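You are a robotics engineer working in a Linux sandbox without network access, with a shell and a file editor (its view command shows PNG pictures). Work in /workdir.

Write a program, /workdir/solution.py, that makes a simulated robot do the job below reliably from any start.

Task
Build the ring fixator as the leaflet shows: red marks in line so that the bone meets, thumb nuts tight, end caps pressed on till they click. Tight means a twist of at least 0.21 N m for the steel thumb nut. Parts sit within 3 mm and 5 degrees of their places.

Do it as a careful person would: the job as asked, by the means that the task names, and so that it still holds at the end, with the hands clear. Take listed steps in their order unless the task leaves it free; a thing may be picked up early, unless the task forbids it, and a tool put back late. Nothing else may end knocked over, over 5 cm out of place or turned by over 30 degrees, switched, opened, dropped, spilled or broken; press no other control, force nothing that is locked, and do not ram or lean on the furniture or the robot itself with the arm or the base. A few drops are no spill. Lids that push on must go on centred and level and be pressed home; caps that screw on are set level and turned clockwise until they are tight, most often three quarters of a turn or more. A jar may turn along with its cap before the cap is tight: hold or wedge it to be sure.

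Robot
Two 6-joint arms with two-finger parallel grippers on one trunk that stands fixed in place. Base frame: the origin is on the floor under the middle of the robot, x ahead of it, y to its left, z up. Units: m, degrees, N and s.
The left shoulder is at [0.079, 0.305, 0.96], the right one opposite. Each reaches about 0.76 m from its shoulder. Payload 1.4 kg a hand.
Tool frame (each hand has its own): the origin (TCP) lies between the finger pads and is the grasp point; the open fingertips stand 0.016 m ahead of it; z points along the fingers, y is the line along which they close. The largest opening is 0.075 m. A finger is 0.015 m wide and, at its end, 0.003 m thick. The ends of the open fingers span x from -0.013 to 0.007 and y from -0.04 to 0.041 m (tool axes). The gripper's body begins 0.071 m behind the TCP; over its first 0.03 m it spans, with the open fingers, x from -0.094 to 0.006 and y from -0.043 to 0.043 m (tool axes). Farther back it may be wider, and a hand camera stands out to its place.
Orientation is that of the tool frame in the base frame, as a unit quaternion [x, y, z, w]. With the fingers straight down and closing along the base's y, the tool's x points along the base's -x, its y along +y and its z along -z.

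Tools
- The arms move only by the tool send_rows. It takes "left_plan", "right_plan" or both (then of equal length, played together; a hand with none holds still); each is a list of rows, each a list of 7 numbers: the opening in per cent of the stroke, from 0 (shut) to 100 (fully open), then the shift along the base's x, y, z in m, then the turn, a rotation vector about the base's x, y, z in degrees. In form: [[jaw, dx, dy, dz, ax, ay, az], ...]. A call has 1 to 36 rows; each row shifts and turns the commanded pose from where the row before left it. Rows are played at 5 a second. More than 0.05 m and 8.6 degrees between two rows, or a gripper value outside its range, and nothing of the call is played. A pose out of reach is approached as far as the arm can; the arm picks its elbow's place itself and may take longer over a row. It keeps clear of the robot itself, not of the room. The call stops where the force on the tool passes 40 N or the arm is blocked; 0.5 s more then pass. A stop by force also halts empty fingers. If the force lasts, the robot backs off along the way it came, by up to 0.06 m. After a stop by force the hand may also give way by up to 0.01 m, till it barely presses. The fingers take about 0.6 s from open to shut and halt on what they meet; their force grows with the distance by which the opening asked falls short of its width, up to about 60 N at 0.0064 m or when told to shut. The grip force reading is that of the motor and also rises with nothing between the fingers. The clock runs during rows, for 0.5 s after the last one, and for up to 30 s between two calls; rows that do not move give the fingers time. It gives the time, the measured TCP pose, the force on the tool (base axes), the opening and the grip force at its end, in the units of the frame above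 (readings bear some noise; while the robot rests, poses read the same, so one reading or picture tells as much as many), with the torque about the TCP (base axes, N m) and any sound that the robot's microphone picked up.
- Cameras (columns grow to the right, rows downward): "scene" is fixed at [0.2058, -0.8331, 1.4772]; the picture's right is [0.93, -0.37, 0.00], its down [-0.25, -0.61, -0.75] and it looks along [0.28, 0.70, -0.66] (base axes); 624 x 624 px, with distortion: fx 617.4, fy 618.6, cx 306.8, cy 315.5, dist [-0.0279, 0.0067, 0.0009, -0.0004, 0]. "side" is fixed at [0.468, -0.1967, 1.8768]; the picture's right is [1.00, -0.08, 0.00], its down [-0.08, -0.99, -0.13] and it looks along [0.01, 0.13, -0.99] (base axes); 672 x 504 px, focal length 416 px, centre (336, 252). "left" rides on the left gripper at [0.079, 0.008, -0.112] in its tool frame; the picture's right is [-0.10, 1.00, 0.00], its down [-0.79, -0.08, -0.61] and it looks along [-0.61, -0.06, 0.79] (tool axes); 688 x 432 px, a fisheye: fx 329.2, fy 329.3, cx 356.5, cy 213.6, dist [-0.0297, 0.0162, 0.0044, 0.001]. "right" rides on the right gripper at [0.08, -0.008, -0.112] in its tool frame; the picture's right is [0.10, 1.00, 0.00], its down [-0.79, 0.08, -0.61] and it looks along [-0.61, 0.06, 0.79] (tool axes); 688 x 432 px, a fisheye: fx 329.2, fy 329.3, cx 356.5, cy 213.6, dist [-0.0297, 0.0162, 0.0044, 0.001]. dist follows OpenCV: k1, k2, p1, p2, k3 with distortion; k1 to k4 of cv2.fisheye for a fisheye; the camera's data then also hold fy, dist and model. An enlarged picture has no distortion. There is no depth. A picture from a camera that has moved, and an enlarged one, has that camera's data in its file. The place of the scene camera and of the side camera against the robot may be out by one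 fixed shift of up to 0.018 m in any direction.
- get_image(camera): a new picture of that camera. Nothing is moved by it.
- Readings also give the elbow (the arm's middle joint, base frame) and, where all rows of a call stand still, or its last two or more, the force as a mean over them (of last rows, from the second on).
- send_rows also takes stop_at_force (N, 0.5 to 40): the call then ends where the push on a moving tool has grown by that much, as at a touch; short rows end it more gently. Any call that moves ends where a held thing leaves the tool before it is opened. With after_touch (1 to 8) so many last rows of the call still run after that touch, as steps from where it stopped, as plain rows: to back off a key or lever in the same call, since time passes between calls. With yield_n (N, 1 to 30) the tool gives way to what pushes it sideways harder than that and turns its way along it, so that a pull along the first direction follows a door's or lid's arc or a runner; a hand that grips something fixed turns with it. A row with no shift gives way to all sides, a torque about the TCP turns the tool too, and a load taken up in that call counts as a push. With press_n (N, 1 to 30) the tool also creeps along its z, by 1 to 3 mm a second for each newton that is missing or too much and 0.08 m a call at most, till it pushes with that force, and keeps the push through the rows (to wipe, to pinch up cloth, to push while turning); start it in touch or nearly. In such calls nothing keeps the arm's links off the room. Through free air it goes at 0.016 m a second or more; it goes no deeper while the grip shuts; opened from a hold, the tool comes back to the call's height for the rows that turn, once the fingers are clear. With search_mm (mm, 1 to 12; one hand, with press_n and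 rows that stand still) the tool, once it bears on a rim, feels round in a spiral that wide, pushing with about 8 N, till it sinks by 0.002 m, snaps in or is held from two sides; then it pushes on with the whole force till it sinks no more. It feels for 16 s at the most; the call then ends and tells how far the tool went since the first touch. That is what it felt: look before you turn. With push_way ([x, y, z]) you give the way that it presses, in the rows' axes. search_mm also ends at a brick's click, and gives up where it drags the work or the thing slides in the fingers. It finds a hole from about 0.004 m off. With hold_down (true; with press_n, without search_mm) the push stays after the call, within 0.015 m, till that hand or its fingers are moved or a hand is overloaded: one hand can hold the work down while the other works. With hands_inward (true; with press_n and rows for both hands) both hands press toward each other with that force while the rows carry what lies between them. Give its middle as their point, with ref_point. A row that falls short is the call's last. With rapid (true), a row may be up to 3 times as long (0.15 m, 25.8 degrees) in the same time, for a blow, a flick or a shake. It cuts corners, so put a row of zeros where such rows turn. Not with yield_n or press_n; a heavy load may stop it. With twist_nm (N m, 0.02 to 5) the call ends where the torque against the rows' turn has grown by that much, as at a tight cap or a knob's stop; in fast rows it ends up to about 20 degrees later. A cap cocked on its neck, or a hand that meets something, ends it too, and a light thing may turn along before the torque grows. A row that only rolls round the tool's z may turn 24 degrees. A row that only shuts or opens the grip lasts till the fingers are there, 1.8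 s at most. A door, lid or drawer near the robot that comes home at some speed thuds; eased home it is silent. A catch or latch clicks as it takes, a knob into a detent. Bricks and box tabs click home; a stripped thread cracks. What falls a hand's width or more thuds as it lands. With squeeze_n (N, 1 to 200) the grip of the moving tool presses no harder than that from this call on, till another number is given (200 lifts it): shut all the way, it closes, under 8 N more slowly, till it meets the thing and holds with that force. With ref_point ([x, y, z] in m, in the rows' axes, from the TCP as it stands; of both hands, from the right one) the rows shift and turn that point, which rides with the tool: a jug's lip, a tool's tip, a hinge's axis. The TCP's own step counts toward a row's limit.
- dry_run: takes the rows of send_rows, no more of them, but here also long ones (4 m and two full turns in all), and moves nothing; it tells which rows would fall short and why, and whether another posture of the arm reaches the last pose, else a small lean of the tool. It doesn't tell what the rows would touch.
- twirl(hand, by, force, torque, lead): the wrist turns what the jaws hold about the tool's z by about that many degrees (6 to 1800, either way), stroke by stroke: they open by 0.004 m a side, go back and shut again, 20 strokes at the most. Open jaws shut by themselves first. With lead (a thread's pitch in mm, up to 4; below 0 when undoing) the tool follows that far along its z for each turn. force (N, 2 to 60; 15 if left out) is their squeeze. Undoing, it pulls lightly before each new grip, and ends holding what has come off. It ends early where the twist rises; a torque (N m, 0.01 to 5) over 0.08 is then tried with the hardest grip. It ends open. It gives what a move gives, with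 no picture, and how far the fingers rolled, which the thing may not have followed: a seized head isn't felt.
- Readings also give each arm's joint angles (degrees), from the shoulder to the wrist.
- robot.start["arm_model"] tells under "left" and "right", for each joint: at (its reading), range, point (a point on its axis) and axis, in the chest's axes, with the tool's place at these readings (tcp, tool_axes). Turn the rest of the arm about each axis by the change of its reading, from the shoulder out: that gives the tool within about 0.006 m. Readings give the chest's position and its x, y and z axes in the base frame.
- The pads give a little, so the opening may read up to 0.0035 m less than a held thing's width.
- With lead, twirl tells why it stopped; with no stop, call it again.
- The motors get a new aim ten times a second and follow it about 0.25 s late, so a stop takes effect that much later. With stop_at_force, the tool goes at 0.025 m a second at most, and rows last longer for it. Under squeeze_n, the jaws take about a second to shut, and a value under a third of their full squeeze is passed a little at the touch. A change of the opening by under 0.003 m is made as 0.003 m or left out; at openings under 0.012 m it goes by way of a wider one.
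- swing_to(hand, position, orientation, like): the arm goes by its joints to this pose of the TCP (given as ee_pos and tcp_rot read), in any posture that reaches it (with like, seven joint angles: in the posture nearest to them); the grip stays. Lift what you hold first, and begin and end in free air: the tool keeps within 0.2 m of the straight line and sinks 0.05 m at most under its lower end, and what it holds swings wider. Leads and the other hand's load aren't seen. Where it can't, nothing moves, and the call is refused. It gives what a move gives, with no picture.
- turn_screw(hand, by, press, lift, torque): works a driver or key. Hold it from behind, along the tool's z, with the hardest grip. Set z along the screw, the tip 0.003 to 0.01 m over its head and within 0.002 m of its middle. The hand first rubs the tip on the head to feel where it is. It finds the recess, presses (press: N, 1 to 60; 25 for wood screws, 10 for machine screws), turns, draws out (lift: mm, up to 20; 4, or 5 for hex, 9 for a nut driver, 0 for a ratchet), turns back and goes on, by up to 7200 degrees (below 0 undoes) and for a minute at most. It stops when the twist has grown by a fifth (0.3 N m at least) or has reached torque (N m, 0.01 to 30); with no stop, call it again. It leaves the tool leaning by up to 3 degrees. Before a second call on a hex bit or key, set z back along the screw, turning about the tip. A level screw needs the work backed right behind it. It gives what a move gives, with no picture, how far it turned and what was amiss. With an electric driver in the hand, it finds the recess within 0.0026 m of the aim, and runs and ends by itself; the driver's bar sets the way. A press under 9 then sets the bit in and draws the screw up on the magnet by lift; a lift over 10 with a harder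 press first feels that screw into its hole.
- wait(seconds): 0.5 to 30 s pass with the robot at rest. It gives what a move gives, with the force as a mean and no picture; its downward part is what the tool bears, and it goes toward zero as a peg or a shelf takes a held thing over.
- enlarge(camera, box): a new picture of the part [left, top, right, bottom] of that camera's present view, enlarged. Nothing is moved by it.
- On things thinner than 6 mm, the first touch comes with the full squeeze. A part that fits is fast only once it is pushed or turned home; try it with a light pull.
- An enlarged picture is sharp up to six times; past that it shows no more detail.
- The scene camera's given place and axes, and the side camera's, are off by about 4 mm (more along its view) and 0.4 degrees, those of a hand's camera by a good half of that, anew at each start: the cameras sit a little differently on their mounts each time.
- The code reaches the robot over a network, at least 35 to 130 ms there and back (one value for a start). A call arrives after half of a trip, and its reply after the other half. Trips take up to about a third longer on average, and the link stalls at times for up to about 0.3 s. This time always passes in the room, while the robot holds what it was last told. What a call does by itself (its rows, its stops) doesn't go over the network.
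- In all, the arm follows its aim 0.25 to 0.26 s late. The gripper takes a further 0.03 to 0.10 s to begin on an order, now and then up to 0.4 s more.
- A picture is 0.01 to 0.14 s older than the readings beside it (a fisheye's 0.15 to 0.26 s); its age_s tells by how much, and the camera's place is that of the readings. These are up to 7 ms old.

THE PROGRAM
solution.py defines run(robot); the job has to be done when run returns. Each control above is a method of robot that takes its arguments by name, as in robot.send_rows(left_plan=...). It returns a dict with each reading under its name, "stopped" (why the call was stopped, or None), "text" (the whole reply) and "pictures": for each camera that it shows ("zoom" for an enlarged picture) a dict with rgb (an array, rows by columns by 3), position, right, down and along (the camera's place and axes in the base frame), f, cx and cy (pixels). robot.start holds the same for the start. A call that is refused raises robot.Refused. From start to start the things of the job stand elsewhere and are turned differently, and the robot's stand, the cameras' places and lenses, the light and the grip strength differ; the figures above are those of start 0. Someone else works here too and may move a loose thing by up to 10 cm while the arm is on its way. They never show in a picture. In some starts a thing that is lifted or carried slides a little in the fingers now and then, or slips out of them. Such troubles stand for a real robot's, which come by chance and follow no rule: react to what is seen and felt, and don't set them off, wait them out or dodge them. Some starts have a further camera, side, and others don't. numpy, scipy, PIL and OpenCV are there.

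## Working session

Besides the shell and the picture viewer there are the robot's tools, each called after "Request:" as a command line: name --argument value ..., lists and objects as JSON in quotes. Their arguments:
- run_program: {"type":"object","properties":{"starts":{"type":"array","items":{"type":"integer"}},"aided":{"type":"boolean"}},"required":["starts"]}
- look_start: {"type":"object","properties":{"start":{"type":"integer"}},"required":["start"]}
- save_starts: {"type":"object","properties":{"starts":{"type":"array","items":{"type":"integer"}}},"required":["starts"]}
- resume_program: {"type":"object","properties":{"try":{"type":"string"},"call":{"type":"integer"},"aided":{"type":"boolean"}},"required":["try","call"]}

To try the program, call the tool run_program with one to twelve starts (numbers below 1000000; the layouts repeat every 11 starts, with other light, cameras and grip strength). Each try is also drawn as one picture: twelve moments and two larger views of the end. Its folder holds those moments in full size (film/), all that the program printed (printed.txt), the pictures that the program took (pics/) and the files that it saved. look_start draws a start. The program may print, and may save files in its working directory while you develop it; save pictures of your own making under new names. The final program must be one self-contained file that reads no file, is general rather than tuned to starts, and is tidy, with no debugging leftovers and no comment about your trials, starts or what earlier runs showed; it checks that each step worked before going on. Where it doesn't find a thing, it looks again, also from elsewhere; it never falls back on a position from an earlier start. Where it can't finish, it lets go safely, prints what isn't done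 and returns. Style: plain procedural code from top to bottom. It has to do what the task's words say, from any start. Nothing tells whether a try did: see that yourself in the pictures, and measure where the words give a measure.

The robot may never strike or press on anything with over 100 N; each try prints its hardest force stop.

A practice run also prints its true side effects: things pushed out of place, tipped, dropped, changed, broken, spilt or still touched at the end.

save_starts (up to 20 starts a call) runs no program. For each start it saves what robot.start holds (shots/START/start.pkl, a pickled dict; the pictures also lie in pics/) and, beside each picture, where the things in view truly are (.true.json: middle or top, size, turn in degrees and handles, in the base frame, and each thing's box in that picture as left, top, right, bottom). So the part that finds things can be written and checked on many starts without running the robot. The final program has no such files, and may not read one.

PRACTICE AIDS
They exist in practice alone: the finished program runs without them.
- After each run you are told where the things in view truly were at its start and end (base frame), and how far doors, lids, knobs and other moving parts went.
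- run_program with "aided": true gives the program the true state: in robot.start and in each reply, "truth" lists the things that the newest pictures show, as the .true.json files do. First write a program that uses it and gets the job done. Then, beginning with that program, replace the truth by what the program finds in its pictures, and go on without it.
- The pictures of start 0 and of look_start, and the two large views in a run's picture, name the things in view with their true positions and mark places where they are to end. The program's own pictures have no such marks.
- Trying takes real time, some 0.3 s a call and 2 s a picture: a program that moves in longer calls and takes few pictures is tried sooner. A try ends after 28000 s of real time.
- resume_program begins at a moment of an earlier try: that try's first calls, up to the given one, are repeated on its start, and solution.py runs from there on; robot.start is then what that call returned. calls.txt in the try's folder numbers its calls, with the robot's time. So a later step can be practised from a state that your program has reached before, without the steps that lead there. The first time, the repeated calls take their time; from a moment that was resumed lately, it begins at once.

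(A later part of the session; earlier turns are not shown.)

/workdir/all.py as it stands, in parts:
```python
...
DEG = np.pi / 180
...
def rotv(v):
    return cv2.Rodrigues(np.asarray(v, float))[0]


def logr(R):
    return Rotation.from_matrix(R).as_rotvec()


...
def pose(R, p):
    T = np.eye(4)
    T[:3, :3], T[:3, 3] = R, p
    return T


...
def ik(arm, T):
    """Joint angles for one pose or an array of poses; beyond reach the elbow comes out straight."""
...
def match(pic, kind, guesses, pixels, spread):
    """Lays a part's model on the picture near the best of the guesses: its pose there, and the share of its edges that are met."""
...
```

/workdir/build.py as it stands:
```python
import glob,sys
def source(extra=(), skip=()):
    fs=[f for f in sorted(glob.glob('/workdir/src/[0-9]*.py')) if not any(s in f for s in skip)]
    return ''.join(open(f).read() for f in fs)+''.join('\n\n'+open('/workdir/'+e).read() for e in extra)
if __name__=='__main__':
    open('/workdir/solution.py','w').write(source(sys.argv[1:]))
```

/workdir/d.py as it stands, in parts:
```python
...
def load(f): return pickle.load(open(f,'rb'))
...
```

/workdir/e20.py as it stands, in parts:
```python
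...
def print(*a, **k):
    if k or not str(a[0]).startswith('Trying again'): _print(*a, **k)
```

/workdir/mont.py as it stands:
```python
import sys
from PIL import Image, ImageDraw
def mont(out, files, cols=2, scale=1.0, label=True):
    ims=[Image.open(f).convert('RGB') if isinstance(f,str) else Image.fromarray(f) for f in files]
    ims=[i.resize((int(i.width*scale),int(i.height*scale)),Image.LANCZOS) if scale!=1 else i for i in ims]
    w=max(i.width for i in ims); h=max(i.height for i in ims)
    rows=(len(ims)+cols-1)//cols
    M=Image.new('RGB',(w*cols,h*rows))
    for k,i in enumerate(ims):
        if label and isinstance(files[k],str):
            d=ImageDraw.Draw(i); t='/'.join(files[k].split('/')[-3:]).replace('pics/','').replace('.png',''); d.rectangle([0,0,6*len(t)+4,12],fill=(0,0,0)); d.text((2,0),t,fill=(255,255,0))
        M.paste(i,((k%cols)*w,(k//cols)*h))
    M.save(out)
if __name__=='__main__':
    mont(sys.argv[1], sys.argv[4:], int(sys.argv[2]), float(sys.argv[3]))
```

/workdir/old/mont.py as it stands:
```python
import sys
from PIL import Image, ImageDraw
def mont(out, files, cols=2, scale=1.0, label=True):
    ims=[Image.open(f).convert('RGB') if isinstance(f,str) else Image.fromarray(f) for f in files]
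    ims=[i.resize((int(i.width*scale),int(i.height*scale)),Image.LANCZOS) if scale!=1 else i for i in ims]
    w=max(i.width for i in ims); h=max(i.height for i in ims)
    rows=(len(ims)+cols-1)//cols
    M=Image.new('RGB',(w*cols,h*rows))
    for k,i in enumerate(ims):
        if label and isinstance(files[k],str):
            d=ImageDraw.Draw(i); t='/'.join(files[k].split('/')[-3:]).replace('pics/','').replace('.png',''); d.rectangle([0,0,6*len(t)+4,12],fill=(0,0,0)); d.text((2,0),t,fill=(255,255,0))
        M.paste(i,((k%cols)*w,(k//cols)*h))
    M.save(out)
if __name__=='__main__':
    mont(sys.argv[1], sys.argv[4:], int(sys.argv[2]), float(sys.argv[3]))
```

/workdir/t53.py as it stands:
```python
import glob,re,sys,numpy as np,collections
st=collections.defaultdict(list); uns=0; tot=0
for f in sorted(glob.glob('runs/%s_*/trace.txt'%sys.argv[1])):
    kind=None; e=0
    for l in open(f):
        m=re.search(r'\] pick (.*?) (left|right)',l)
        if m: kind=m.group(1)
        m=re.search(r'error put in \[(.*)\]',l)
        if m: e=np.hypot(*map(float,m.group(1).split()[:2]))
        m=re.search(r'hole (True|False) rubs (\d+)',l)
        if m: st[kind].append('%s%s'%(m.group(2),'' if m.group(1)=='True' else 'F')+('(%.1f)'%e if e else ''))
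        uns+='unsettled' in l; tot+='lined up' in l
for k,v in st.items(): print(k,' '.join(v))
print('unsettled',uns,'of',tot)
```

```bash
cd /workdir && cat > t54.py <<'E'
from d import *
import re,sys
for tr in sorted(glob.glob('runs/%s_*/trace.txt'%sys.argv[1])):
    run=os.path.dirname(tr); L=open(tr).read().split('\n')
    ends=[]
    for i,l in enumerate(L):
        m=re.match(r'\[(\d+) .* cap \w+ force (\d+)',l)
        if m: ends.append((int(m.group(1))-1,(int(m.group(2))-2)//3))
    if run.endswith('029_start65'): ends.append((985,6))
    if not ends: continue
    log={n:(nm,k,r) for n,nm,k,r in load(run+'/log.pkl')}
    job=load(glob.glob(run+'/ck_end_cap0.pkl')[0])[1]
    for last,cnt in ends:
        hand=[h for h in ('left','right') if h+'_plan' in log[last][1]][0]; arm=job['arms'][hand]
        rd=lambda r: pose(Rotation.from_quat(r[hand+'_tcp_rot']).as_matrix(),r[hand+'_ee_pos'])
        T=rd(log[last-cnt][2]); F=[]
        for n in range(last-cnt+1,last+1):
            for row in log[n][1][hand+'_plan']: T=pose(rotv(np.array(row[4:])*DEG)@T[:3,:3],T[:3,3]+row[1:4])
            F.append(log[n][2][hand+'_force'][2])
        R=rd(log[last-1][2])
        print(run[5:],last,hand[0],'cmd',2+3*cnt,'F',F[-3:],'lag',round(np.linalg.norm(T[:3,3]-R[:3,3])*1000),'rot',round(np.linalg.norm(logr(T[:3,:3]@R[:3,:3].T))/DEG),'dq',((ik(arm,T)-ik(arm,R))/DEG).round(0),'tilt',round(np.arccos(-R[2,2])/DEG),log[last][2]['stopped'] and 'STOP')
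E
python3 t54.py '02[89]'
```

```text
028_start55 1031 r cmd 14 F [10.4, 11.6, 17.1] lag 90 rot 15 dq [-0.  5.  4.  6.  0.  0.] tilt 34 None
028_start55 1068 r cmd 20 F [14.6, 17.4, 20.6] lag 109 rot 20 dq [-0.  7.  5.  8. -3.  0.] tilt 33 None
028_start55 1095 r cmd 20 F [14.2, 18.5, 22.3] lag 96 rot 18 dq [-0.  6.  4.  7. -4. -0.] tilt 33 None
028_start56 1439 l cmd 23 F [16.7, 18.8, 20.6] lag 130 rot 26 dq [ 0.  6.  6. 13. -3.  0.] tilt 37 None
028_start56 1475 l cmd 17 F [10.8, 14.2, 15.8] lag 52 rot 11 dq [0. 4. 3. 3. 6. 0.] tilt 36 None
028_start56 1510 r cmd 20 F [13.9, 17.2, 20.7] lag 124 rot 22 dq [-0.  8.  5. 10.  2.  0.] tilt 34 None
028_start58 1194 r cmd 17 F [11.5, 13.5, 18.5] lag 129 rot 21 dq [ 0.  7.  6.  9. -3.  0.] tilt 45 None
028_start58 1229 r cmd 17 F [10.3, 13.2, 16.8] lag 114 rot 20 dq [-0.  7.  3.  9. -0. -0.] tilt 35 None
028_start58 1261 r cmd 17 F [11.1, 15.4, 17.7] lag 93 rot 17 dq [-0.  6.  4.  6. -4. -0.] tilt 35 None
028_start61 928 l cmd 20 F [13.2, 17.3, 19.7] lag 101 rot 19 dq [-0.  6.  5.  8. -3.  0.] tilt 31 None
028_start61 961 l cmd 17 F [11.9, 15.3, 18.0] lag 67 rot 14 dq [-0.  5.  3.  5. -5.  0.] tilt 38 None
028_start61 996 r cmd 17 F [11.0, 13.2, 17.9] lag 145 rot 24 dq [ 0.  6.  6. 12.  0. -0.] tilt 49 None
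028_start62 945 r cmd 23 F [16.3, 20.0, 23.5] lag 135 rot 25 dq [-0.  8.  6. 11. -2. -0.] tilt 32 None
028_start62 973 r cmd 20 F [13.3, 16.9, 19.6] lag 110 rot 21 dq [-0.  7.  4. 10.  2. -0.] tilt 33 None
028_start62 1026 r cmd 20 F [14.9, 17.4, 20.5] lag 95 rot 19 dq [-0.  6.  5.  8.  3. -0.] tilt 33 None
028_start63 1049 r cmd 23 F [16.0, 19.5, 23.3] lag 226 rot 38 dq [-0. 11.  6. 20.  2. -0.] tilt 52 None
028_start63 1090 r cmd 23 F [18.1, 20.2, 23.1] lag 194 rot 33 dq [-0.  8.  9. 16.  0.  0.] tilt 47 None
028_start63 1128 r cmd 17 F [10.9, 14.2, 14.9] lag 105 rot 19 dq [0. 6. 4. 8. 0. 0.] tilt 33 None
028_start65 1053 l cmd 23 F [17.7, 20.5, 23.3] lag 135 rot 25 dq [ -0.   6.   6.  10. -10.   1.] tilt 52 None
028_start65 1112 l cmd 20 F [14.0, 17.7, 19.7] lag 94 rot 19 dq [-0.  6.  4.  8. -4.  0.] tilt 33 None
028_start65 1152 r cmd 14 F [6.9, 9.7, 12.2] lag 119 rot 20 dq [-0.  6.  4. 10. -0.  0.] tilt 44 None
029_start65 953 l cmd 14 F [8.1, 10.7, 13.2] lag 86 rot 16 dq [ 0.  5.  3.  8. -0. -0.] tilt 33 None
029_start65 1006 l cmd 20 F [15.2, 18.2, 19.4] lag 97 rot 19 dq [ 0.  6.  5.  8. -4.  0.] tilt 34 None
029_start65 1066 l cmd 17 F [13.6, 14.2, 19.2] lag 97 rot 19 dq [-0.  5.  4.  8. -9.  0.] tilt 55 None
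029_start65 985 r cmd 20 F [14.4, 17.4, 2.5] lag 242 rot 39 dq [-0.  9.  7. 22. -0. -0.] tilt 64 STOP
029_start66 970 r cmd 17 F [10.1, 14.9, 15.9] lag 104 rot 18 dq [ 0.  7.  4.  8. -3. -0.] tilt 34 None
029_start66 1389 l cmd 14 F [8.3, 10.7, 15.4] lag 103 rot 19 dq [ 0.  4.  4. 10. -5.  0.] tilt 65 None
029_start66 1460 l cmd 11 F [6.8, 9.6, 13.0] lag 102 rot 16 dq [ 0.  4.  4.  8. -2.  0.] tilt 56 None
```

```bash
cd /workdir && python3 build.py dbg.py && python3 -c "import solution" && rm -f trace.txt && du -sh runs && df -h . | tail -1 && cp -r src old/src_v4
```

```text
8.1G	runs
/dev/vda        252G  9.6G   72G  12% /
```

Request:
run_program --starts '[67,68,69,70,71,72,73,74,75,76,77]'

```text
start 67: the program ran to its end; ended at 1529 s after 856 calls; force stops 0; side effects: none; picture: runs/030_start67/film.png
truly, at the start (base frame, m): fixator base middle [0.433, 0.2, 0.826], turned -90.0 degrees; blue fixator ring middle [0.449, 0.4, 0.788], turned -35.0 degrees; gold fixator ring middle [0.555, -0.011, 0.786], turned -161.0 degrees; long spacer middle [0.472, 0.578, 0.775], turned -94.0 degrees; short spacer middle [0.476, 0.632, 0.768], turned -94.0 degrees; steel collar middle [0.281, -0.145, 0.752], turned -89.0 degrees; long spacer middle [0.527, 0.574, 0.775], turned -94.0 degrees; short spacer middle [0.531, 0.628, 0.768], turned -94.0 degrees; steel collar middle [0.336, -0.144, 0.752], turned -89.0 degrees; long spacer middle [0.582, 0.57, 0.775], turned -94.0 degrees; short spacer middle [0.586, 0.624, 0.768], turned -94.0 degrees; steel collar middle [0.391, -0.143, 0.752], turned -89.0 degrees; steel thumb nut middle [0.282, -0.195, 0.755], turned -89.0 degrees; end cap middle [0.283, -0.245, 0.756], turned -89.0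 degrees; steel thumb nut middle [0.337, -0.194, 0.755], turned -89.0 degrees; end cap middle [0.337, -0.244, 0.756], turned -89.0 degrees
truly, at the end (base frame, m): fixator base middle [0.433, 0.2, 0.826], turned -90.0 degrees; blue fixator ring middle [0.433, 0.2, 0.816], turned -90.0 degrees; gold fixator ring middle [0.433, 0.199, 0.875], turned -91.0 degrees; long spacer middle [0.493, 0.199, 0.841], turned -154.0 degrees; short spacer middle [0.493, 0.2, 0.788], turned -125.0 degrees; steel collar middle [0.403, 0.148, 0.879], turned -83.0 degrees; long spacer middle [0.403, 0.252, 0.841], turned -128.0 degrees; short spacer middle [0.404, 0.252, 0.788], turned 177.0 degrees; steel collar middle [0.403, 0.252, 0.879], turned -80.0 degrees; long spacer middle [0.403, 0.148, 0.841], turned -173.0 degrees; short spacer middle [0.403, 0.148, 0.788], turned 172.0 degrees; steel collar middle [0.494, 0.2, 0.879], turned -20.0 degrees; steel thumb nut middle [0.403, 0.148, 0.891], turned -105.0 degrees; end cap middle [0.403, 0.252, 0.911], turned -72.0 degrees; steel thumb nut middle [0.403, 0.252, 0.891], turned -96.0 degrees; end cap middle [0.493, 0.2, 0.911], turned -76.0 degrees
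The fixator is built.
calls 856 clock 1529.0

start 68: the program ran to its end; ended at 2030 s after 1286 calls; force stops 0; side effects: none; picture: runs/030_start68/film.png
truly, at the start (base frame, m): fixator base middle [0.578, -0.054, 0.826], turned -90.0 degrees; blue fixator ring middle [0.62, 0.159, 0.788], turned -11.0 degrees; gold fixator ring middle [0.487, -0.275, 0.786], turned -178.0 degrees; long spacer middle [0.495, 0.304, 0.775], turned -56.0 degrees; short spacer middle [0.464, 0.35, 0.768], turned -56.0 degrees; steel collar middle [0.509, -0.398, 0.752], turned -95.0 degrees; long spacer middle [0.541, 0.335, 0.775], turned -56.0 degrees; short spacer middle [0.51, 0.38, 0.768], turned -56.0 degrees; steel collar middle [0.564, -0.402, 0.752], turned -95.0 degrees; long spacer middle [0.586, 0.366, 0.775], turned -56.0 degrees; short spacer middle [0.556, 0.411, 0.768], turned -56.0 degrees; steel collar middle [0.619, -0.407, 0.752], turned -95.0 degrees; steel thumb nut middle [0.505, -0.448, 0.755], turned -95.0 degrees; end cap middle [0.501, -0.498, 0.756], turned -95.0 degrees; steel thumb nut middle [0.56, -0.452, 0.755], turned -95.0 degrees; end cap middle [0.556, -0.502, 0.756], turned -95.0 degrees
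truly, at the end (base frame, m): fixator base middle [0.578, -0.054, 0.826], turned -90.0 degrees; blue fixator ring middle [0.578, -0.053, 0.816], turned -89.0 degrees; gold fixator ring middle [0.577, -0.053, 0.875], turned -90.0 degrees; long spacer middle [0.637, -0.054, 0.841], turned -58.0 degrees; short spacer middle [0.548, -0.106, 0.788], turned -159.0 degrees; steel collar middle [0.637, -0.053, 0.879], turned -47.0 degrees; long spacer middle [0.547, -0.106, 0.841], turned -46.0 degrees; short spacer middle [0.638, -0.053, 0.788], turned -76.0 degrees; steel collar middle [0.547, -0.105, 0.879], turned 7.0 degrees; long spacer middle [0.548, -0.002, 0.841], turned -34.0 degrees; short spacer middle [0.548, -0.001, 0.788], turned -47.0 degrees; steel collar middle [0.547, -0.001, 0.879], turned -9.0 degrees; steel thumb nut middle [0.548, -0.106, 0.891], turned -58.0 degrees; end cap middle [0.638, -0.053, 0.911], turned -19.0 degrees; steel thumb nut middle [0.638, -0.053, 0.891], turned -81.0 degrees; end cap middle [0.548, -0.106, 0.911], turned -25.0 degrees
The fixator is built.
calls 1286 clock 2030.1

start 69: the program ran to its end; ended at 2084 s after 1203 calls; force stops 0; side effects: none; picture: runs/030_start69/film.png
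truly, at the start (base frame, m): fixator base middle [0.533, 0.0, 0.826], turned -90.0 degrees; blue fixator ring middle [0.601, 0.207, 0.788], turned -17.0 degrees; gold fixator ring middle [0.578, -0.231, 0.786], turned -172.0 degrees; long spacer middle [0.418, 0.349, 0.775], turned -75.0 degrees; short spacer middle [0.404, 0.402, 0.768], turned -75.0 degrees; steel collar middle [0.463, -0.381, 0.752], turned -84.0 degrees; long spacer middle [0.471, 0.363, 0.775], turned -75.0 degrees; short spacer middle [0.457, 0.416, 0.768], turned -75.0 degrees; steel collar middle [0.518, -0.375, 0.752], turned -84.0 degrees; long spacer middle [0.524, 0.378, 0.775], turned -75.0 degrees; short spacer middle [0.51, 0.431, 0.768], turned -75.0 degrees; steel collar middle [0.573, -0.37, 0.752], turned -84.0 degrees; steel thumb nut middle [0.468, -0.43, 0.755], turned -84.0 degrees; end cap middle [0.473, -0.48, 0.756], turned -84.0 degrees; steel thumb nut middle [0.523, -0.425, 0.755], turned -84.0 degrees; end cap middle [0.528, -0.475, 0.756], turned -84.0 degrees
truly, at the end (base frame, m): fixator base middle [0.533, 0.0, 0.826], turned -90.0 degrees; blue fixator ring middle [0.533, 0.0, 0.816], turned -90.0 degrees; gold fixator ring middle [0.534, 0.001, 0.875], turned -90.0 degrees; long spacer middle [0.503, 0.051, 0.841], turned 168.0 degrees; short spacer middle [0.503, 0.052, 0.788], turned 170.0 degrees; steel collar middle [0.503, 0.052, 0.879], turned 35.0 degrees; long spacer middle [0.503, -0.052, 0.841], turned -58.0 degrees; short spacer middle [0.502, -0.052, 0.788], turned -51.0 degrees; steel collar middle [0.593, 0.0, 0.879], turned 22.0 degrees; long spacer middle [0.593, 0.0, 0.841], turned -51.0 degrees; short spacer middle [0.592, -0.001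, 0.788], turned -100.0 degrees; steel collar middle [0.502, -0.052, 0.879], turned -39.0 degrees; steel thumb nut middle [0.593, 0.0, 0.891], turned -4.0 degrees; end cap middle [0.593, 0.0, 0.911], turned 39.0 degrees; steel thumb nut middle [0.503, 0.052, 0.891], turned 10.0 degrees; end cap middle [0.503, 0.052, 0.911], turned 41.0 degrees
Trying again: the part has slipped out of the fingers.
Trying again: the part has slipped out of the fingers.
The fixator is built.
calls 1203 clock 2084.2

start 70: the program ran to its end; ended at 1860 s after 1149 calls; force stops 0; side effects: none; picture: runs/030_start70/film.png
truly, at the start (base frame, m): fixator base middle [0.533, 0.0, 0.826], turned -90.0 degrees; blue fixator ring middle [0.657, 0.206, 0.788], turned -5.0 degrees; gold fixator ring middle [0.652, -0.21, 0.786], turned -166.0 degrees; long spacer middle [0.37, 0.297, 0.775], turned -111.0 degrees; short spacer middle [0.389, 0.348, 0.768], turned -111.0 degrees; steel collar middle [0.405, -0.37, 0.752], turned -86.0 degrees; long spacer middle [0.421, 0.277, 0.775], turned -111.0 degrees; short spacer middle [0.441, 0.328, 0.768], turned -111.0 degrees; steel collar middle [0.459, -0.367, 0.752], turned -86.0 degrees; long spacer middle [0.473, 0.257, 0.775], turned -111.0 degrees; short spacer middle [0.492, 0.309, 0.768], turned -111.0 degrees; steel collar middle [0.514, -0.363, 0.752], turned -86.0 degrees; steel thumb nut middle [0.408, -0.42, 0.755], turned -86.0 degrees; end cap middle [0.411, -0.47, 0.756], turned -86.0 degrees; steel thumb nut middle [0.463, -0.416, 0.755], turned -86.0 degrees; end cap middle [0.466, -0.466, 0.756], turned -86.0 degrees
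truly, at the end (base frame, m): fixator base middle [0.533, 0.0, 0.826], turned -90.0 degrees; blue fixator ring middle [0.533, 0.0, 0.816], turned -90.0 degrees; gold fixator ring middle [0.533, 0.0, 0.875], turned -90.0 degrees; long spacer middle [0.503, -0.052, 0.841], turned 144.0 degrees; short spacer middle [0.502, -0.052, 0.788], turned 143.0 degrees; steel collar middle [0.502, -0.052, 0.879], turned 17.0 degrees; long spacer middle [0.503, 0.052, 0.841], turned -69.0 degrees; short spacer middle [0.503, 0.052, 0.788], turned -85.0 degrees; steel collar middle [0.593, 0.0, 0.879], turned 15.0 degrees; long spacer middle [0.592, 0.0, 0.841], turned -78.0 degrees; short spacer middle [0.592, -0.001, 0.788], turned -80.0 degrees; steel collar middle [0.503, 0.052, 0.879], turned 29.0 degrees; steel thumb nut middle [0.503, -0.052, 0.891], turned -14.0 degrees; end cap middle [0.503, -0.052, 0.911], turned 31.0 degrees; steel thumb nut middle [0.593, 0.0, 0.891], turned -3.0 degrees; end cap middle [0.593, 0.0, 0.911], turned 45.0 degrees
Trying again: the right arm was stopped (out of reach).
Trying again: the right arm was stopped (out of reach).
The fixator is built.
calls 1149 clock 1860.3

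start 71: the program ran to its end; ended at 1912 s after 1195 calls; force stops 0; side effects: none; picture: runs/030_start71/film.png
truly, at the start (base frame, m): fixator base middle [0.55, -0.004, 0.826], turned -88.0 degrees; blue fixator ring middle [0.548, 0.2, 0.788], turned -35.0 degrees; gold fixator ring middle [0.508, -0.207, 0.786], turned -160.0 degrees; long spacer middle [0.485, 0.394, 0.775], turned -105.0 degrees; short spacer middle [0.5, 0.447, 0.768], turned -105.0 degrees; steel collar middle [0.451, -0.356, 0.752], turned -93.0 degrees; long spacer middle [0.538, 0.379, 0.775], turned -105.0 degrees; short spacer middle [0.553, 0.432, 0.768], turned -105.0 degrees; steel collar middle [0.506, -0.359, 0.752], turned -93.0 degrees; long spacer middle [0.591, 0.365, 0.775], turned -105.0 degrees; short spacer middle [0.606, 0.418, 0.768], turned -105.0 degrees; steel collar middle [0.561, -0.361, 0.752], turned -93.0 degrees; steel thumb nut middle [0.449, -0.406, 0.755], turned -93.0 degrees; end cap middle [0.447, -0.456, 0.756], turned -93.0 degrees; steel thumb nut middle [0.504, -0.409, 0.755], turned -93.0 degrees; end cap middle [0.502, -0.459, 0.756], turned -93.0 degrees
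truly, at the end (base frame, m): fixator base middle [0.55, -0.004, 0.826], turned -88.0 degrees; blue fixator ring middle [0.55, -0.003, 0.816], turned -88.0 degrees; gold fixator ring middle [0.55, -0.003, 0.875], turned -88.0 degrees; long spacer middle [0.522, -0.057, 0.841], turned -87.0 degrees; short spacer middle [0.61, -0.001, 0.788], turned -122.0 degrees; steel collar middle [0.522, -0.056, 0.879], turned 0.0 degrees; long spacer middle [0.518, 0.048, 0.841], turned -94.0 degrees; short spacer middle [0.518, 0.047, 0.788], turned -78.0 degrees; steel collar middle [0.61, -0.001, 0.879], turned -28.0 degrees; long spacer middle [0.61, -0.001, 0.841], turned -76.0 degrees; short spacer middle [0.522, -0.056, 0.788], turned -97.0 degrees; steel collar middle [0.518, 0.048, 0.879], turned 18.0 degrees; steel thumb nut middle [0.61, -0.001, 0.891], turned -77.0 degrees; end cap middle [0.522, -0.057, 0.911], turned 3.0 degrees; steel thumb nut middle [0.518, 0.047, 0.891], turned -3.0 degrees; end cap middle [0.518, 0.047, 0.911], turned 33.0 degrees
The fixator is built.
calls 1195 clock 1911.6

start 72: the program ran to its end; ended at 1537 s after 914 calls; force stops 0; side effects: none; picture: runs/030_start72/film.png
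truly, at the start (base frame, m): fixator base middle [0.483, 0.25, 0.826], turned -90.0 degrees; blue fixator ring middle [0.504, 0.447, 0.788], turned -9.0 degrees; gold fixator ring middle [0.525, 0.068, 0.786], turned -176.0 degrees; long spacer middle [0.512, 0.584, 0.775], turned -81.0 degrees; short spacer middle [0.503, 0.638, 0.768], turned -81.0 degrees; steel collar middle [0.414, -0.1, 0.752], turned -122.0 degrees; long spacer middle [0.566, 0.593, 0.775], turned -81.0 degrees; short spacer middle [0.557, 0.647, 0.768], turned -81.0 degrees; steel collar middle [0.461, -0.13, 0.752], turned -122.0 degrees; long spacer middle [0.62, 0.602, 0.775], turned -81.0 degrees; short spacer middle [0.611, 0.656, 0.768], turned -81.0 degrees; steel collar middle [0.508, -0.159, 0.752], turned -122.0 degrees; steel thumb nut middle [0.388, -0.143, 0.755], turned -122.0 degrees; end cap middle [0.361, -0.185, 0.756], turned -122.0 degrees; steel thumb nut middle [0.435, -0.172, 0.755], turned -122.0 degrees; end cap middle [0.408, -0.214, 0.756], turned -122.0 degrees
truly, at the end (base frame, m): fixator base middle [0.483, 0.25, 0.826], turned -90.0 degrees; blue fixator ring middle [0.483, 0.249, 0.816], turned -90.0 degrees; gold fixator ring middle [0.484, 0.25, 0.875], turned -90.0 degrees; long spacer middle [0.543, 0.249, 0.841], turned -69.0 degrees; short spacer middle [0.543, 0.25, 0.788], turned -120.0 degrees; steel collar middle [0.542, 0.25, 0.879], turned -50.0 degrees; long spacer middle [0.453, 0.302, 0.841], turned -77.0 degrees; short spacer middle [0.453, 0.301, 0.788], turned -70.0 degrees; steel collar middle [0.453, 0.302, 0.879], turned -32.0 degrees; long spacer middle [0.453, 0.198, 0.841], turned -169.0 degrees; short spacer middle [0.453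, 0.197, 0.788], turned -155.0 degrees; steel collar middle [0.453, 0.198, 0.879], turned -110.0 degrees; steel thumb nut middle [0.543, 0.25, 0.891], turned -90.0 degrees; end cap middle [0.543, 0.25, 0.911], turned -77.0 degrees; steel thumb nut middle [0.453, 0.302, 0.891], turned -144.0 degrees; end cap middle [0.453, 0.302, 0.911], turned -114.0 degrees
The fixator is built.
calls 914 clock 1536.6

start 73: the program ran to its end; ended at 1682 s after 975 calls; force stops 0; side effects: none; picture: runs/030_start73/film.png
truly, at the start (base frame, m): fixator base middle [0.483, -0.05, 0.826], turned -90.0 degrees; blue fixator ring middle [0.531, 0.146, 0.788], turned -6.0 degrees; gold fixator ring middle [0.464, -0.254, 0.786], turned -178.0 degrees; long spacer middle [0.471, 0.331, 0.775], turned -98.0 degrees; short spacer middle [0.478, 0.386, 0.768], turned -98.0 degrees; steel collar middle [0.501, -0.403, 0.752], turned -81.0 degrees; long spacer middle [0.525, 0.324, 0.775], turned -98.0 degrees; short spacer middle [0.533, 0.378, 0.768], turned -98.0 degrees; steel collar middle [0.555, -0.394, 0.752], turned -81.0 degrees; long spacer middle [0.58, 0.316, 0.775], turned -98.0 degrees; short spacer middle [0.587, 0.371, 0.768], turned -98.0 degrees; steel collar middle [0.61, -0.386, 0.752], turned -81.0 degrees; steel thumb nut middle [0.509, -0.452, 0.755], turned -81.0 degrees; end cap middle [0.517, -0.502, 0.756], turned -81.0 degrees; steel thumb nut middle [0.563, -0.444, 0.755], turned -81.0 degrees; end cap middle [0.571, -0.493, 0.756], turned -81.0 degrees
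truly, at the end (base frame, m): fixator base middle [0.483, -0.05, 0.826], turned -90.0 degrees; blue fixator ring middle [0.483, -0.05, 0.816], turned -90.0 degrees; gold fixator ring middle [0.483, -0.05, 0.875], turned -90.0 degrees; long spacer middle [0.453, 0.002, 0.841], turned -91.0 degrees; short spacer middle [0.453, 0.001, 0.788], turned -122.0 degrees; steel collar middle [0.453, 0.002, 0.879], turned 37.0 degrees; long spacer middle [0.453, -0.102, 0.841], turned -81.0 degrees; short spacer middle [0.452, -0.102, 0.788], turned -85.0 degrees; steel collar middle [0.452, -0.102, 0.879], turned 17.0 degrees; long spacer middle [0.543, -0.051, 0.841], turned -68.0 degrees; short spacer middle [0.542, -0.05, 0.788], turned -88.0 degrees; steel collar middle [0.542, -0.05, 0.879], turned 6.0 degrees; steel thumb nut middle [0.453, 0.002, 0.891], turned 18.0 degrees; end cap middle [0.543, -0.05, 0.911], turned 27.0 degrees; steel thumb nut middle [0.543, -0.05, 0.891], turned -20.0 degrees; end cap middle [0.453, 0.002, 0.911], turned 26.0 degrees
Trying again: the collar is not where it was.
The fixator is built.
calls 975 clock 1681.8

start 74: the program ran to its end; ended at 1801 s after 1057 calls; force stops 0; side effects: none; picture: runs/030_start74/film.png
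truly, at the start (base frame, m): fixator base middle [0.533, 0.1, 0.826], turned -90.0 degrees; blue fixator ring middle [0.548, 0.3, 0.788], turned -35.0 degrees; gold fixator ring middle [0.593, -0.094, 0.786], turned -165.0 degrees; long spacer middle [0.507, 0.459, 0.775], turned -94.0 degrees; short spacer middle [0.511, 0.513, 0.768], turned -94.0 degrees; steel collar middle [0.463, -0.239, 0.752], turned -111.0 degrees; long spacer middle [0.562, 0.454, 0.775], turned -94.0 degrees; short spacer middle [0.566, 0.509, 0.768], turned -94.0 degrees; steel collar middle [0.514, -0.259, 0.752], turned -111.0 degrees; long spacer middle [0.617, 0.45, 0.775], turned -94.0 degrees; short spacer middle [0.621, 0.505, 0.768], turned -94.0 degrees; steel collar middle [0.566, -0.279, 0.752], turned -111.0 degrees; steel thumb nut middle [0.445, -0.286, 0.755], turned -111.0 degrees; end cap middle [0.427, -0.333, 0.756], turned -111.0 degrees; steel thumb nut middle [0.496, -0.306, 0.755], turned -111.0 degrees; end cap middle [0.478, -0.352, 0.756], turned -111.0 degrees
truly, at the end (base frame, m): fixator base middle [0.533, 0.1, 0.826], turned -90.0 degrees; blue fixator ring middle [0.534, 0.1, 0.816], turned -90.0 degrees; gold fixator ring middle [0.533, 0.1, 0.875], turned -91.0 degrees; long spacer middle [0.593, 0.1, 0.841], turned -68.0 degrees; short spacer middle [0.593, 0.099, 0.788], turned -69.0 degrees; steel collar middle [0.592, 0.1, 0.879], turned -129.0 degrees; long spacer middle [0.503, 0.152, 0.841], turned -103.0 degrees; short spacer middle [0.503, 0.152, 0.788], turned -134.0 degrees; steel collar middle [0.503, 0.151, 0.879], turned -11.0 degrees; long spacer middle [0.503, 0.048, 0.841], turned -138.0 degrees; short spacer middle [0.503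, 0.048, 0.788], turned -152.0 degrees; steel collar middle [0.503, 0.048, 0.879], turned -17.0 degrees; steel thumb nut middle [0.503, 0.152, 0.891], turned -38.0 degrees; end cap middle [0.503, 0.048, 0.911], turned 1.0 degrees; steel thumb nut middle [0.593, 0.1, 0.891], turned 71.0 degrees; end cap middle [0.503, 0.152, 0.911], turned 0.0 degrees
The fixator is built.
calls 1057 clock 1801.4

start 75: the program ran to its end; ended at 2146 s after 1310 calls; force stops 0; side effects: none; picture: runs/030_start75/film.png
truly, at the start (base frame, m): fixator base middle [0.533, 0.0, 0.826], turned -90.0 degrees; blue fixator ring middle [0.548, 0.2, 0.788], turned -35.0 degrees; gold fixator ring middle [0.529, -0.235, 0.786], turned -165.0 degrees; long spacer middle [0.46, 0.368, 0.775], turned -93.0 degrees; short spacer middle [0.463, 0.423, 0.768], turned -93.0 degrees; steel collar middle [0.498, -0.377, 0.752], turned -83.0 degrees; long spacer middle [0.514, 0.365, 0.775], turned -93.0 degrees; short spacer middle [0.517, 0.42, 0.768], turned -93.0 degrees; steel collar middle [0.552, -0.371, 0.752], turned -83.0 degrees; long spacer middle [0.569, 0.362, 0.775], turned -93.0 degrees; short spacer middle [0.572, 0.417, 0.768], turned -93.0 degrees; steel collar middle [0.607, -0.364, 0.752], turned -83.0 degrees; steel thumb nut middle [0.503, -0.427, 0.755], turned -83.0 degrees; end cap middle [0.509, -0.477, 0.756], turned -83.0 degrees; steel thumb nut middle [0.558, -0.42, 0.755], turned -83.0 degrees; end cap middle [0.564, -0.47, 0.756], turned -83.0 degrees
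truly, at the end (base frame, m): fixator base middle [0.532, 0.0, 0.826], turned -90.0 degrees; blue fixator ring middle [0.533, 0.0, 0.816], turned -90.0 degrees; gold fixator ring middle [0.532, 0.0, 0.875], turned -90.0 degrees; long spacer middle [0.502, -0.052, 0.841], turned -64.0 degrees; short spacer middle [0.502, -0.051, 0.788], turned -80.0 degrees; steel collar middle [0.592, 0.0, 0.879], turned 27.0 degrees; long spacer middle [0.503, 0.053, 0.841], turned -66.0 degrees; short spacer middle [0.593, 0.0, 0.788], turned -72.0 degrees; steel collar middle [0.502, -0.051, 0.879], turned 20.0 degrees; long spacer middle [0.593, 0.0, 0.841], turned -65.0 degrees; short spacer middle [0.503, 0.053, 0.788], turned -88.0 degrees; steel collar middle [0.502, 0.052, 0.879], turned 19.0 degrees; steel thumb nut middle [0.503, 0.052, 0.891], turned -5.0 degrees; end cap middle [0.592, 0.0, 0.911], turned 43.0 degrees; steel thumb nut middle [0.502, -0.052, 0.891], turned -43.0 degrees; end cap middle [0.502, -0.052, 0.911], turned -18.0 degrees
The fixator is built.
calls 1310 clock 2145.6

start 76: the program ran to its end; ended at 1704 s after 1002 calls; force stops 0; side effects: none; picture: runs/030_start76/film.png
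truly, at the start (base frame, m): fixator base middle [0.533, 0.2, 0.826], turned -90.0 degrees; blue fixator ring middle [0.446, 0.397, 0.788], turned -70.0 degrees; gold fixator ring middle [0.522, 0.011, 0.786], turned -169.0 degrees; long spacer middle [0.424, 0.578, 0.775], turned -85.0 degrees; short spacer middle [0.419, 0.633, 0.768], turned -85.0 degrees; steel collar middle [0.46, -0.152, 0.752], turned -83.0 degrees; long spacer middle [0.479, 0.583, 0.775], turned -85.0 degrees; short spacer middle [0.474, 0.638, 0.768], turned -85.0 degrees; steel collar middle [0.515, -0.145, 0.752], turned -83.0 degrees; long spacer middle [0.533, 0.588, 0.775], turned -85.0 degrees; short spacer middle [0.529, 0.642, 0.768], turned -85.0 degrees; steel collar middle [0.569, -0.138, 0.752], turned -83.0 degrees; steel thumb nut middle [0.466, -0.201, 0.755], turned -83.0 degrees; end cap middle [0.472, -0.251, 0.756], turned -83.0 degrees; steel thumb nut middle [0.521, -0.194, 0.755], turned -83.0 degrees; end cap middle [0.527, -0.244, 0.756], turned -83.0 degrees
truly, at the end (base frame, m): fixator base middle [0.533, 0.2, 0.826], turned -90.0 degrees; blue fixator ring middle [0.533, 0.2, 0.816], turned -90.0 degrees; gold fixator ring middle [0.533, 0.2, 0.875], turned -90.0 degrees; long spacer middle [0.503, 0.148, 0.841], turned 175.0 degrees; short spacer middle [0.503, 0.147, 0.788], turned 167.0 degrees; steel collar middle [0.593, 0.199, 0.879], turned -52.0 degrees; long spacer middle [0.503, 0.252, 0.841], turned -146.0 degrees; short spacer middle [0.593, 0.199, 0.788], turned -124.0 degrees; steel collar middle [0.503, 0.251, 0.879], turned 1.0 degrees; long spacer middle [0.593, 0.2, 0.841], turned -78.0 degrees; short spacer middle [0.503, 0.251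, 0.788], turned -144.0 degrees; steel collar middle [0.503, 0.148, 0.879], turned -20.0 degrees; steel thumb nut middle [0.593, 0.199, 0.891], turned -114.0 degrees; end cap middle [0.593, 0.199, 0.911], turned -86.0 degrees; steel thumb nut middle [0.503, 0.252, 0.891], turned -128.0 degrees; end cap middle [0.503, 0.252, 0.911], turned 88.0 degrees
The fixator is built.
calls 1002 clock 1704.5

start 77: the program ran to its end; ended at 1767 s after 1046 calls; force stops 0; side effects: none; picture: runs/030_start77/film.png
truly, at the start (base frame, m): fixator base middle [0.533, -0.1, 0.826], turned -90.0 degrees; blue fixator ring middle [0.548, 0.1, 0.788], turned -35.0 degrees; gold fixator ring middle [0.484, -0.293, 0.786], turned -177.0 degrees; long spacer middle [0.448, 0.313, 0.775], turned -118.0 degrees; short spacer middle [0.473, 0.361, 0.768], turned -118.0 degrees; steel collar middle [0.488, -0.435, 0.752], turned -102.0 degrees; long spacer middle [0.496, 0.287, 0.775], turned -118.0 degrees; short spacer middle [0.522, 0.335, 0.768], turned -118.0 degrees; steel collar middle [0.542, -0.446, 0.752], turned -102.0 degrees; long spacer middle [0.545, 0.261, 0.775], turned -118.0 degrees; short spacer middle [0.57, 0.31, 0.768], turned -118.0 degrees; steel collar middle [0.596, -0.457, 0.752], turned -102.0 degrees; steel thumb nut middle [0.478, -0.484, 0.755], turned -102.0 degrees; end cap middle [0.468, -0.533, 0.756], turned -102.0 degrees; steel thumb nut middle [0.532, -0.495, 0.755], turned -102.0 degrees; end cap middle [0.522, -0.544, 0.756], turned -102.0 degrees
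truly, at the end (base frame, m): fixator base middle [0.533, -0.1, 0.826], turned -90.0 degrees; blue fixator ring middle [0.532, -0.101, 0.816], turned -90.0 degrees; gold fixator ring middle [0.533, -0.1, 0.875], turned -90.0 degrees; long spacer middle [0.503, -0.153, 0.841], turned 145.0 degrees; short spacer middle [0.502, -0.152, 0.788], turned -115.0 degrees; steel collar middle [0.593, -0.1, 0.879], turned -4.0 degrees; long spacer middle [0.503, -0.048, 0.841], turned -88.0 degrees; short spacer middle [0.503, -0.048, 0.788], turned -82.0 degrees; steel collar middle [0.503, -0.048, 0.879], turned 13.0 degrees; long spacer middle [0.593, -0.101, 0.841], turned -107.0 degrees; short spacer middle [0.592, -0.1, 0.788], turned -77.0 degrees; steel collar middle [0.502, -0.152, 0.879], turned -60.0 degrees; steel thumb nut middle [0.593, -0.1, 0.891], turned -16.0 degrees; end cap middle [0.593, -0.1, 0.911], turned 15.0 degrees; steel thumb nut middle [0.503, -0.048, 0.891], turned -54.0 degrees; end cap middle [0.503, -0.152, 0.911], turned -39.0 degrees
Trying again: the thumb nut is not where it was.
The fixator is built.
calls 1046 clock 1766.5
```

```bash
cd /workdir && python3 t53.py 030; for s in $(seq 67 77); do echo $s $(grep "last twists" runs/030_start$s/trace.txt | sed -E 's/.*last twists//' | python3 -c "
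import sys
for l in sys.stdin: x=eval(l); print(x[-4:],end=' ')") $(grep " cap .* force" runs/030_start$s/trace.txt | awk '{print $4,$6}'); done; grep -c unsettled runs/030_*/trace.txt | tr '\n' ' '; grep -h "TEXT\|HEARD" runs/030_*/trace.txt | sed -E 's/^\[[^]]*\]//' | cut -c1-100| sort | uniq -c; grep "!!\|>> \(press_home\|set_down\|put_aside\)" runs/030_*/trace.txt | cut -c10-150
```

```text
short spacer 0 0 0 0 0 0 0 0 0 0 0 0 0 0 0 0 0 3F 0 1 2 0 0 0 0 0 0 1 1 6F 0 0 0 0 0
blue ring 0 0 0 0 0 0 0 0 0 0 0
long spacer 0 1 0 0 1 0 0 1 1 0 0 0 0 1 3 1 0 0 0 0 0 0 0 0 0 0 0 0 0 0 0 0 0
gold ring 0 0 1 0 0 0 0 0 0 0 0
collar 0 0 0 0 0 6F 0 0 11 0 0 1 0 2 0 1 0 0 0 0 0 0 0 0 0 0 0 0 0 0 0 0 0 0
thumb nut 0 1 0 0 1 0 0 7F 6 0 0 1 0 0 0 0 0 0 0 0 0 0 0 0 0 0 0 0 0 0 0 0 0 0
end cap 0 0 0 1 5 0 0 11 0 0 0 0 0 0 0 0 1 1 0 0 8 0 0 0 1 0 1 1 0 0 0 0 0
unsettled 92 of 191
67 [0.19, 0.32, 0.33, 0.38] [0.26, 0.28, 0.34, 0.38] [0.54, 0.39, 0.35] True 17 True 14 True 17
68 [0.26, 0.36, 0.39] [0.27, 0.27, 0.06, 0.19] [0.01, 0.06, 0.16, 0.17] True 14 True 11 True 23
69 [0.12, 0.29, 0.37, 0.39] [0.23, 0.29, 0.37, 0.28] [0.24, 0.38, 0.29, 0.27] True 20 True 20 True 17
70 [0.24, 0.34, 0.4] [0.33, 0.23, 0.12, 0.2] [0.06, 0.06, 0.68, 0.34] True 17 True 17 True 20
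71 [0.42, 0.46, 0.35] [0.11, 0.29, 0.32, 0.41] [0.61, 0.26, 0.23] True 14 True 20 True 14
72 [0.47, 0.4, 0.47] [0.26, 0.26, 0.36, 0.34] [0.27, 0.31, 0.34, 0.33] True 11 True 11 True 23
73 [0.11, 0.18, 0.37, 0.46] [0.08, 0.25, 0.3, 0.39] [0.25, 0.3, 0.35, 0.34] True 17 True 11 True 20
74 [0.47, 0.28, 0.22] [0.09, 0.27, 0.31, 0.37] [0.16, 0.33, 0.41, 0.3] True 20 True 14 True 14
75 [0.02, 0.1, 0.23, 0.19] [0.31, 0.27, 0.22, 0.15] [0.12, 0.28, 0.5, 0.15] True 20 True 20 True 14
76 [0.25, 0.27, 0.4, 0.41] [0.11, 0.3, 0.28, 0.42] [0.4, 0.29, 0.36] True 14 True 23 True 14
77 [0.26, 0.31, 0.35, 0.34] [0.21, 0.22, 0.36, 0.35] [0.18, 0.33, 0.35, 0.27] True 20 True 14 True 23
runs/030_start67/trace.txt:3 runs/030_start68/trace.txt:7 runs/030_start69/trace.txt:13 runs/030_start70/trace.txt:9 runs/030_start71/trace.txt:10 runs/030_start72/trace.txt:4 runs/030_start73/trace.txt:9 runs/030_start74/trace.txt:13 runs/030_start75/trace.txt:9 runs/030_start76/trace.txt:5 runs/030_start77/trace.txt:10      33  HEARD: snap
start69/trace.txt:[301 510s] !! Mishap in play: the part has slipped out of the fingers
start69/trace.txt:[374 638s] !! Mishap in play: the part has slipped out of the fingers
start70/trace.txt:[129 208s] !! Unseen in locate: the short spacer is not where it was
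start70/trace.txt:[433 686s] !! Mishap in play: the right arm was stopped (out of reach)
start70/trace.txt:[514 805s] !! Mishap in play: the right arm was stopped (out of reach)
start73/trace.txt:[375 624s] !! Unseen in locate: the collar is not where it was
start74/trace.txt:[405 654s] >> set_down
start76/trace.txt:[931 1582s] >> set_down
start77/trace.txt:[629 1027s] !! Unseen in locate: the thumb nut is not where it was
```

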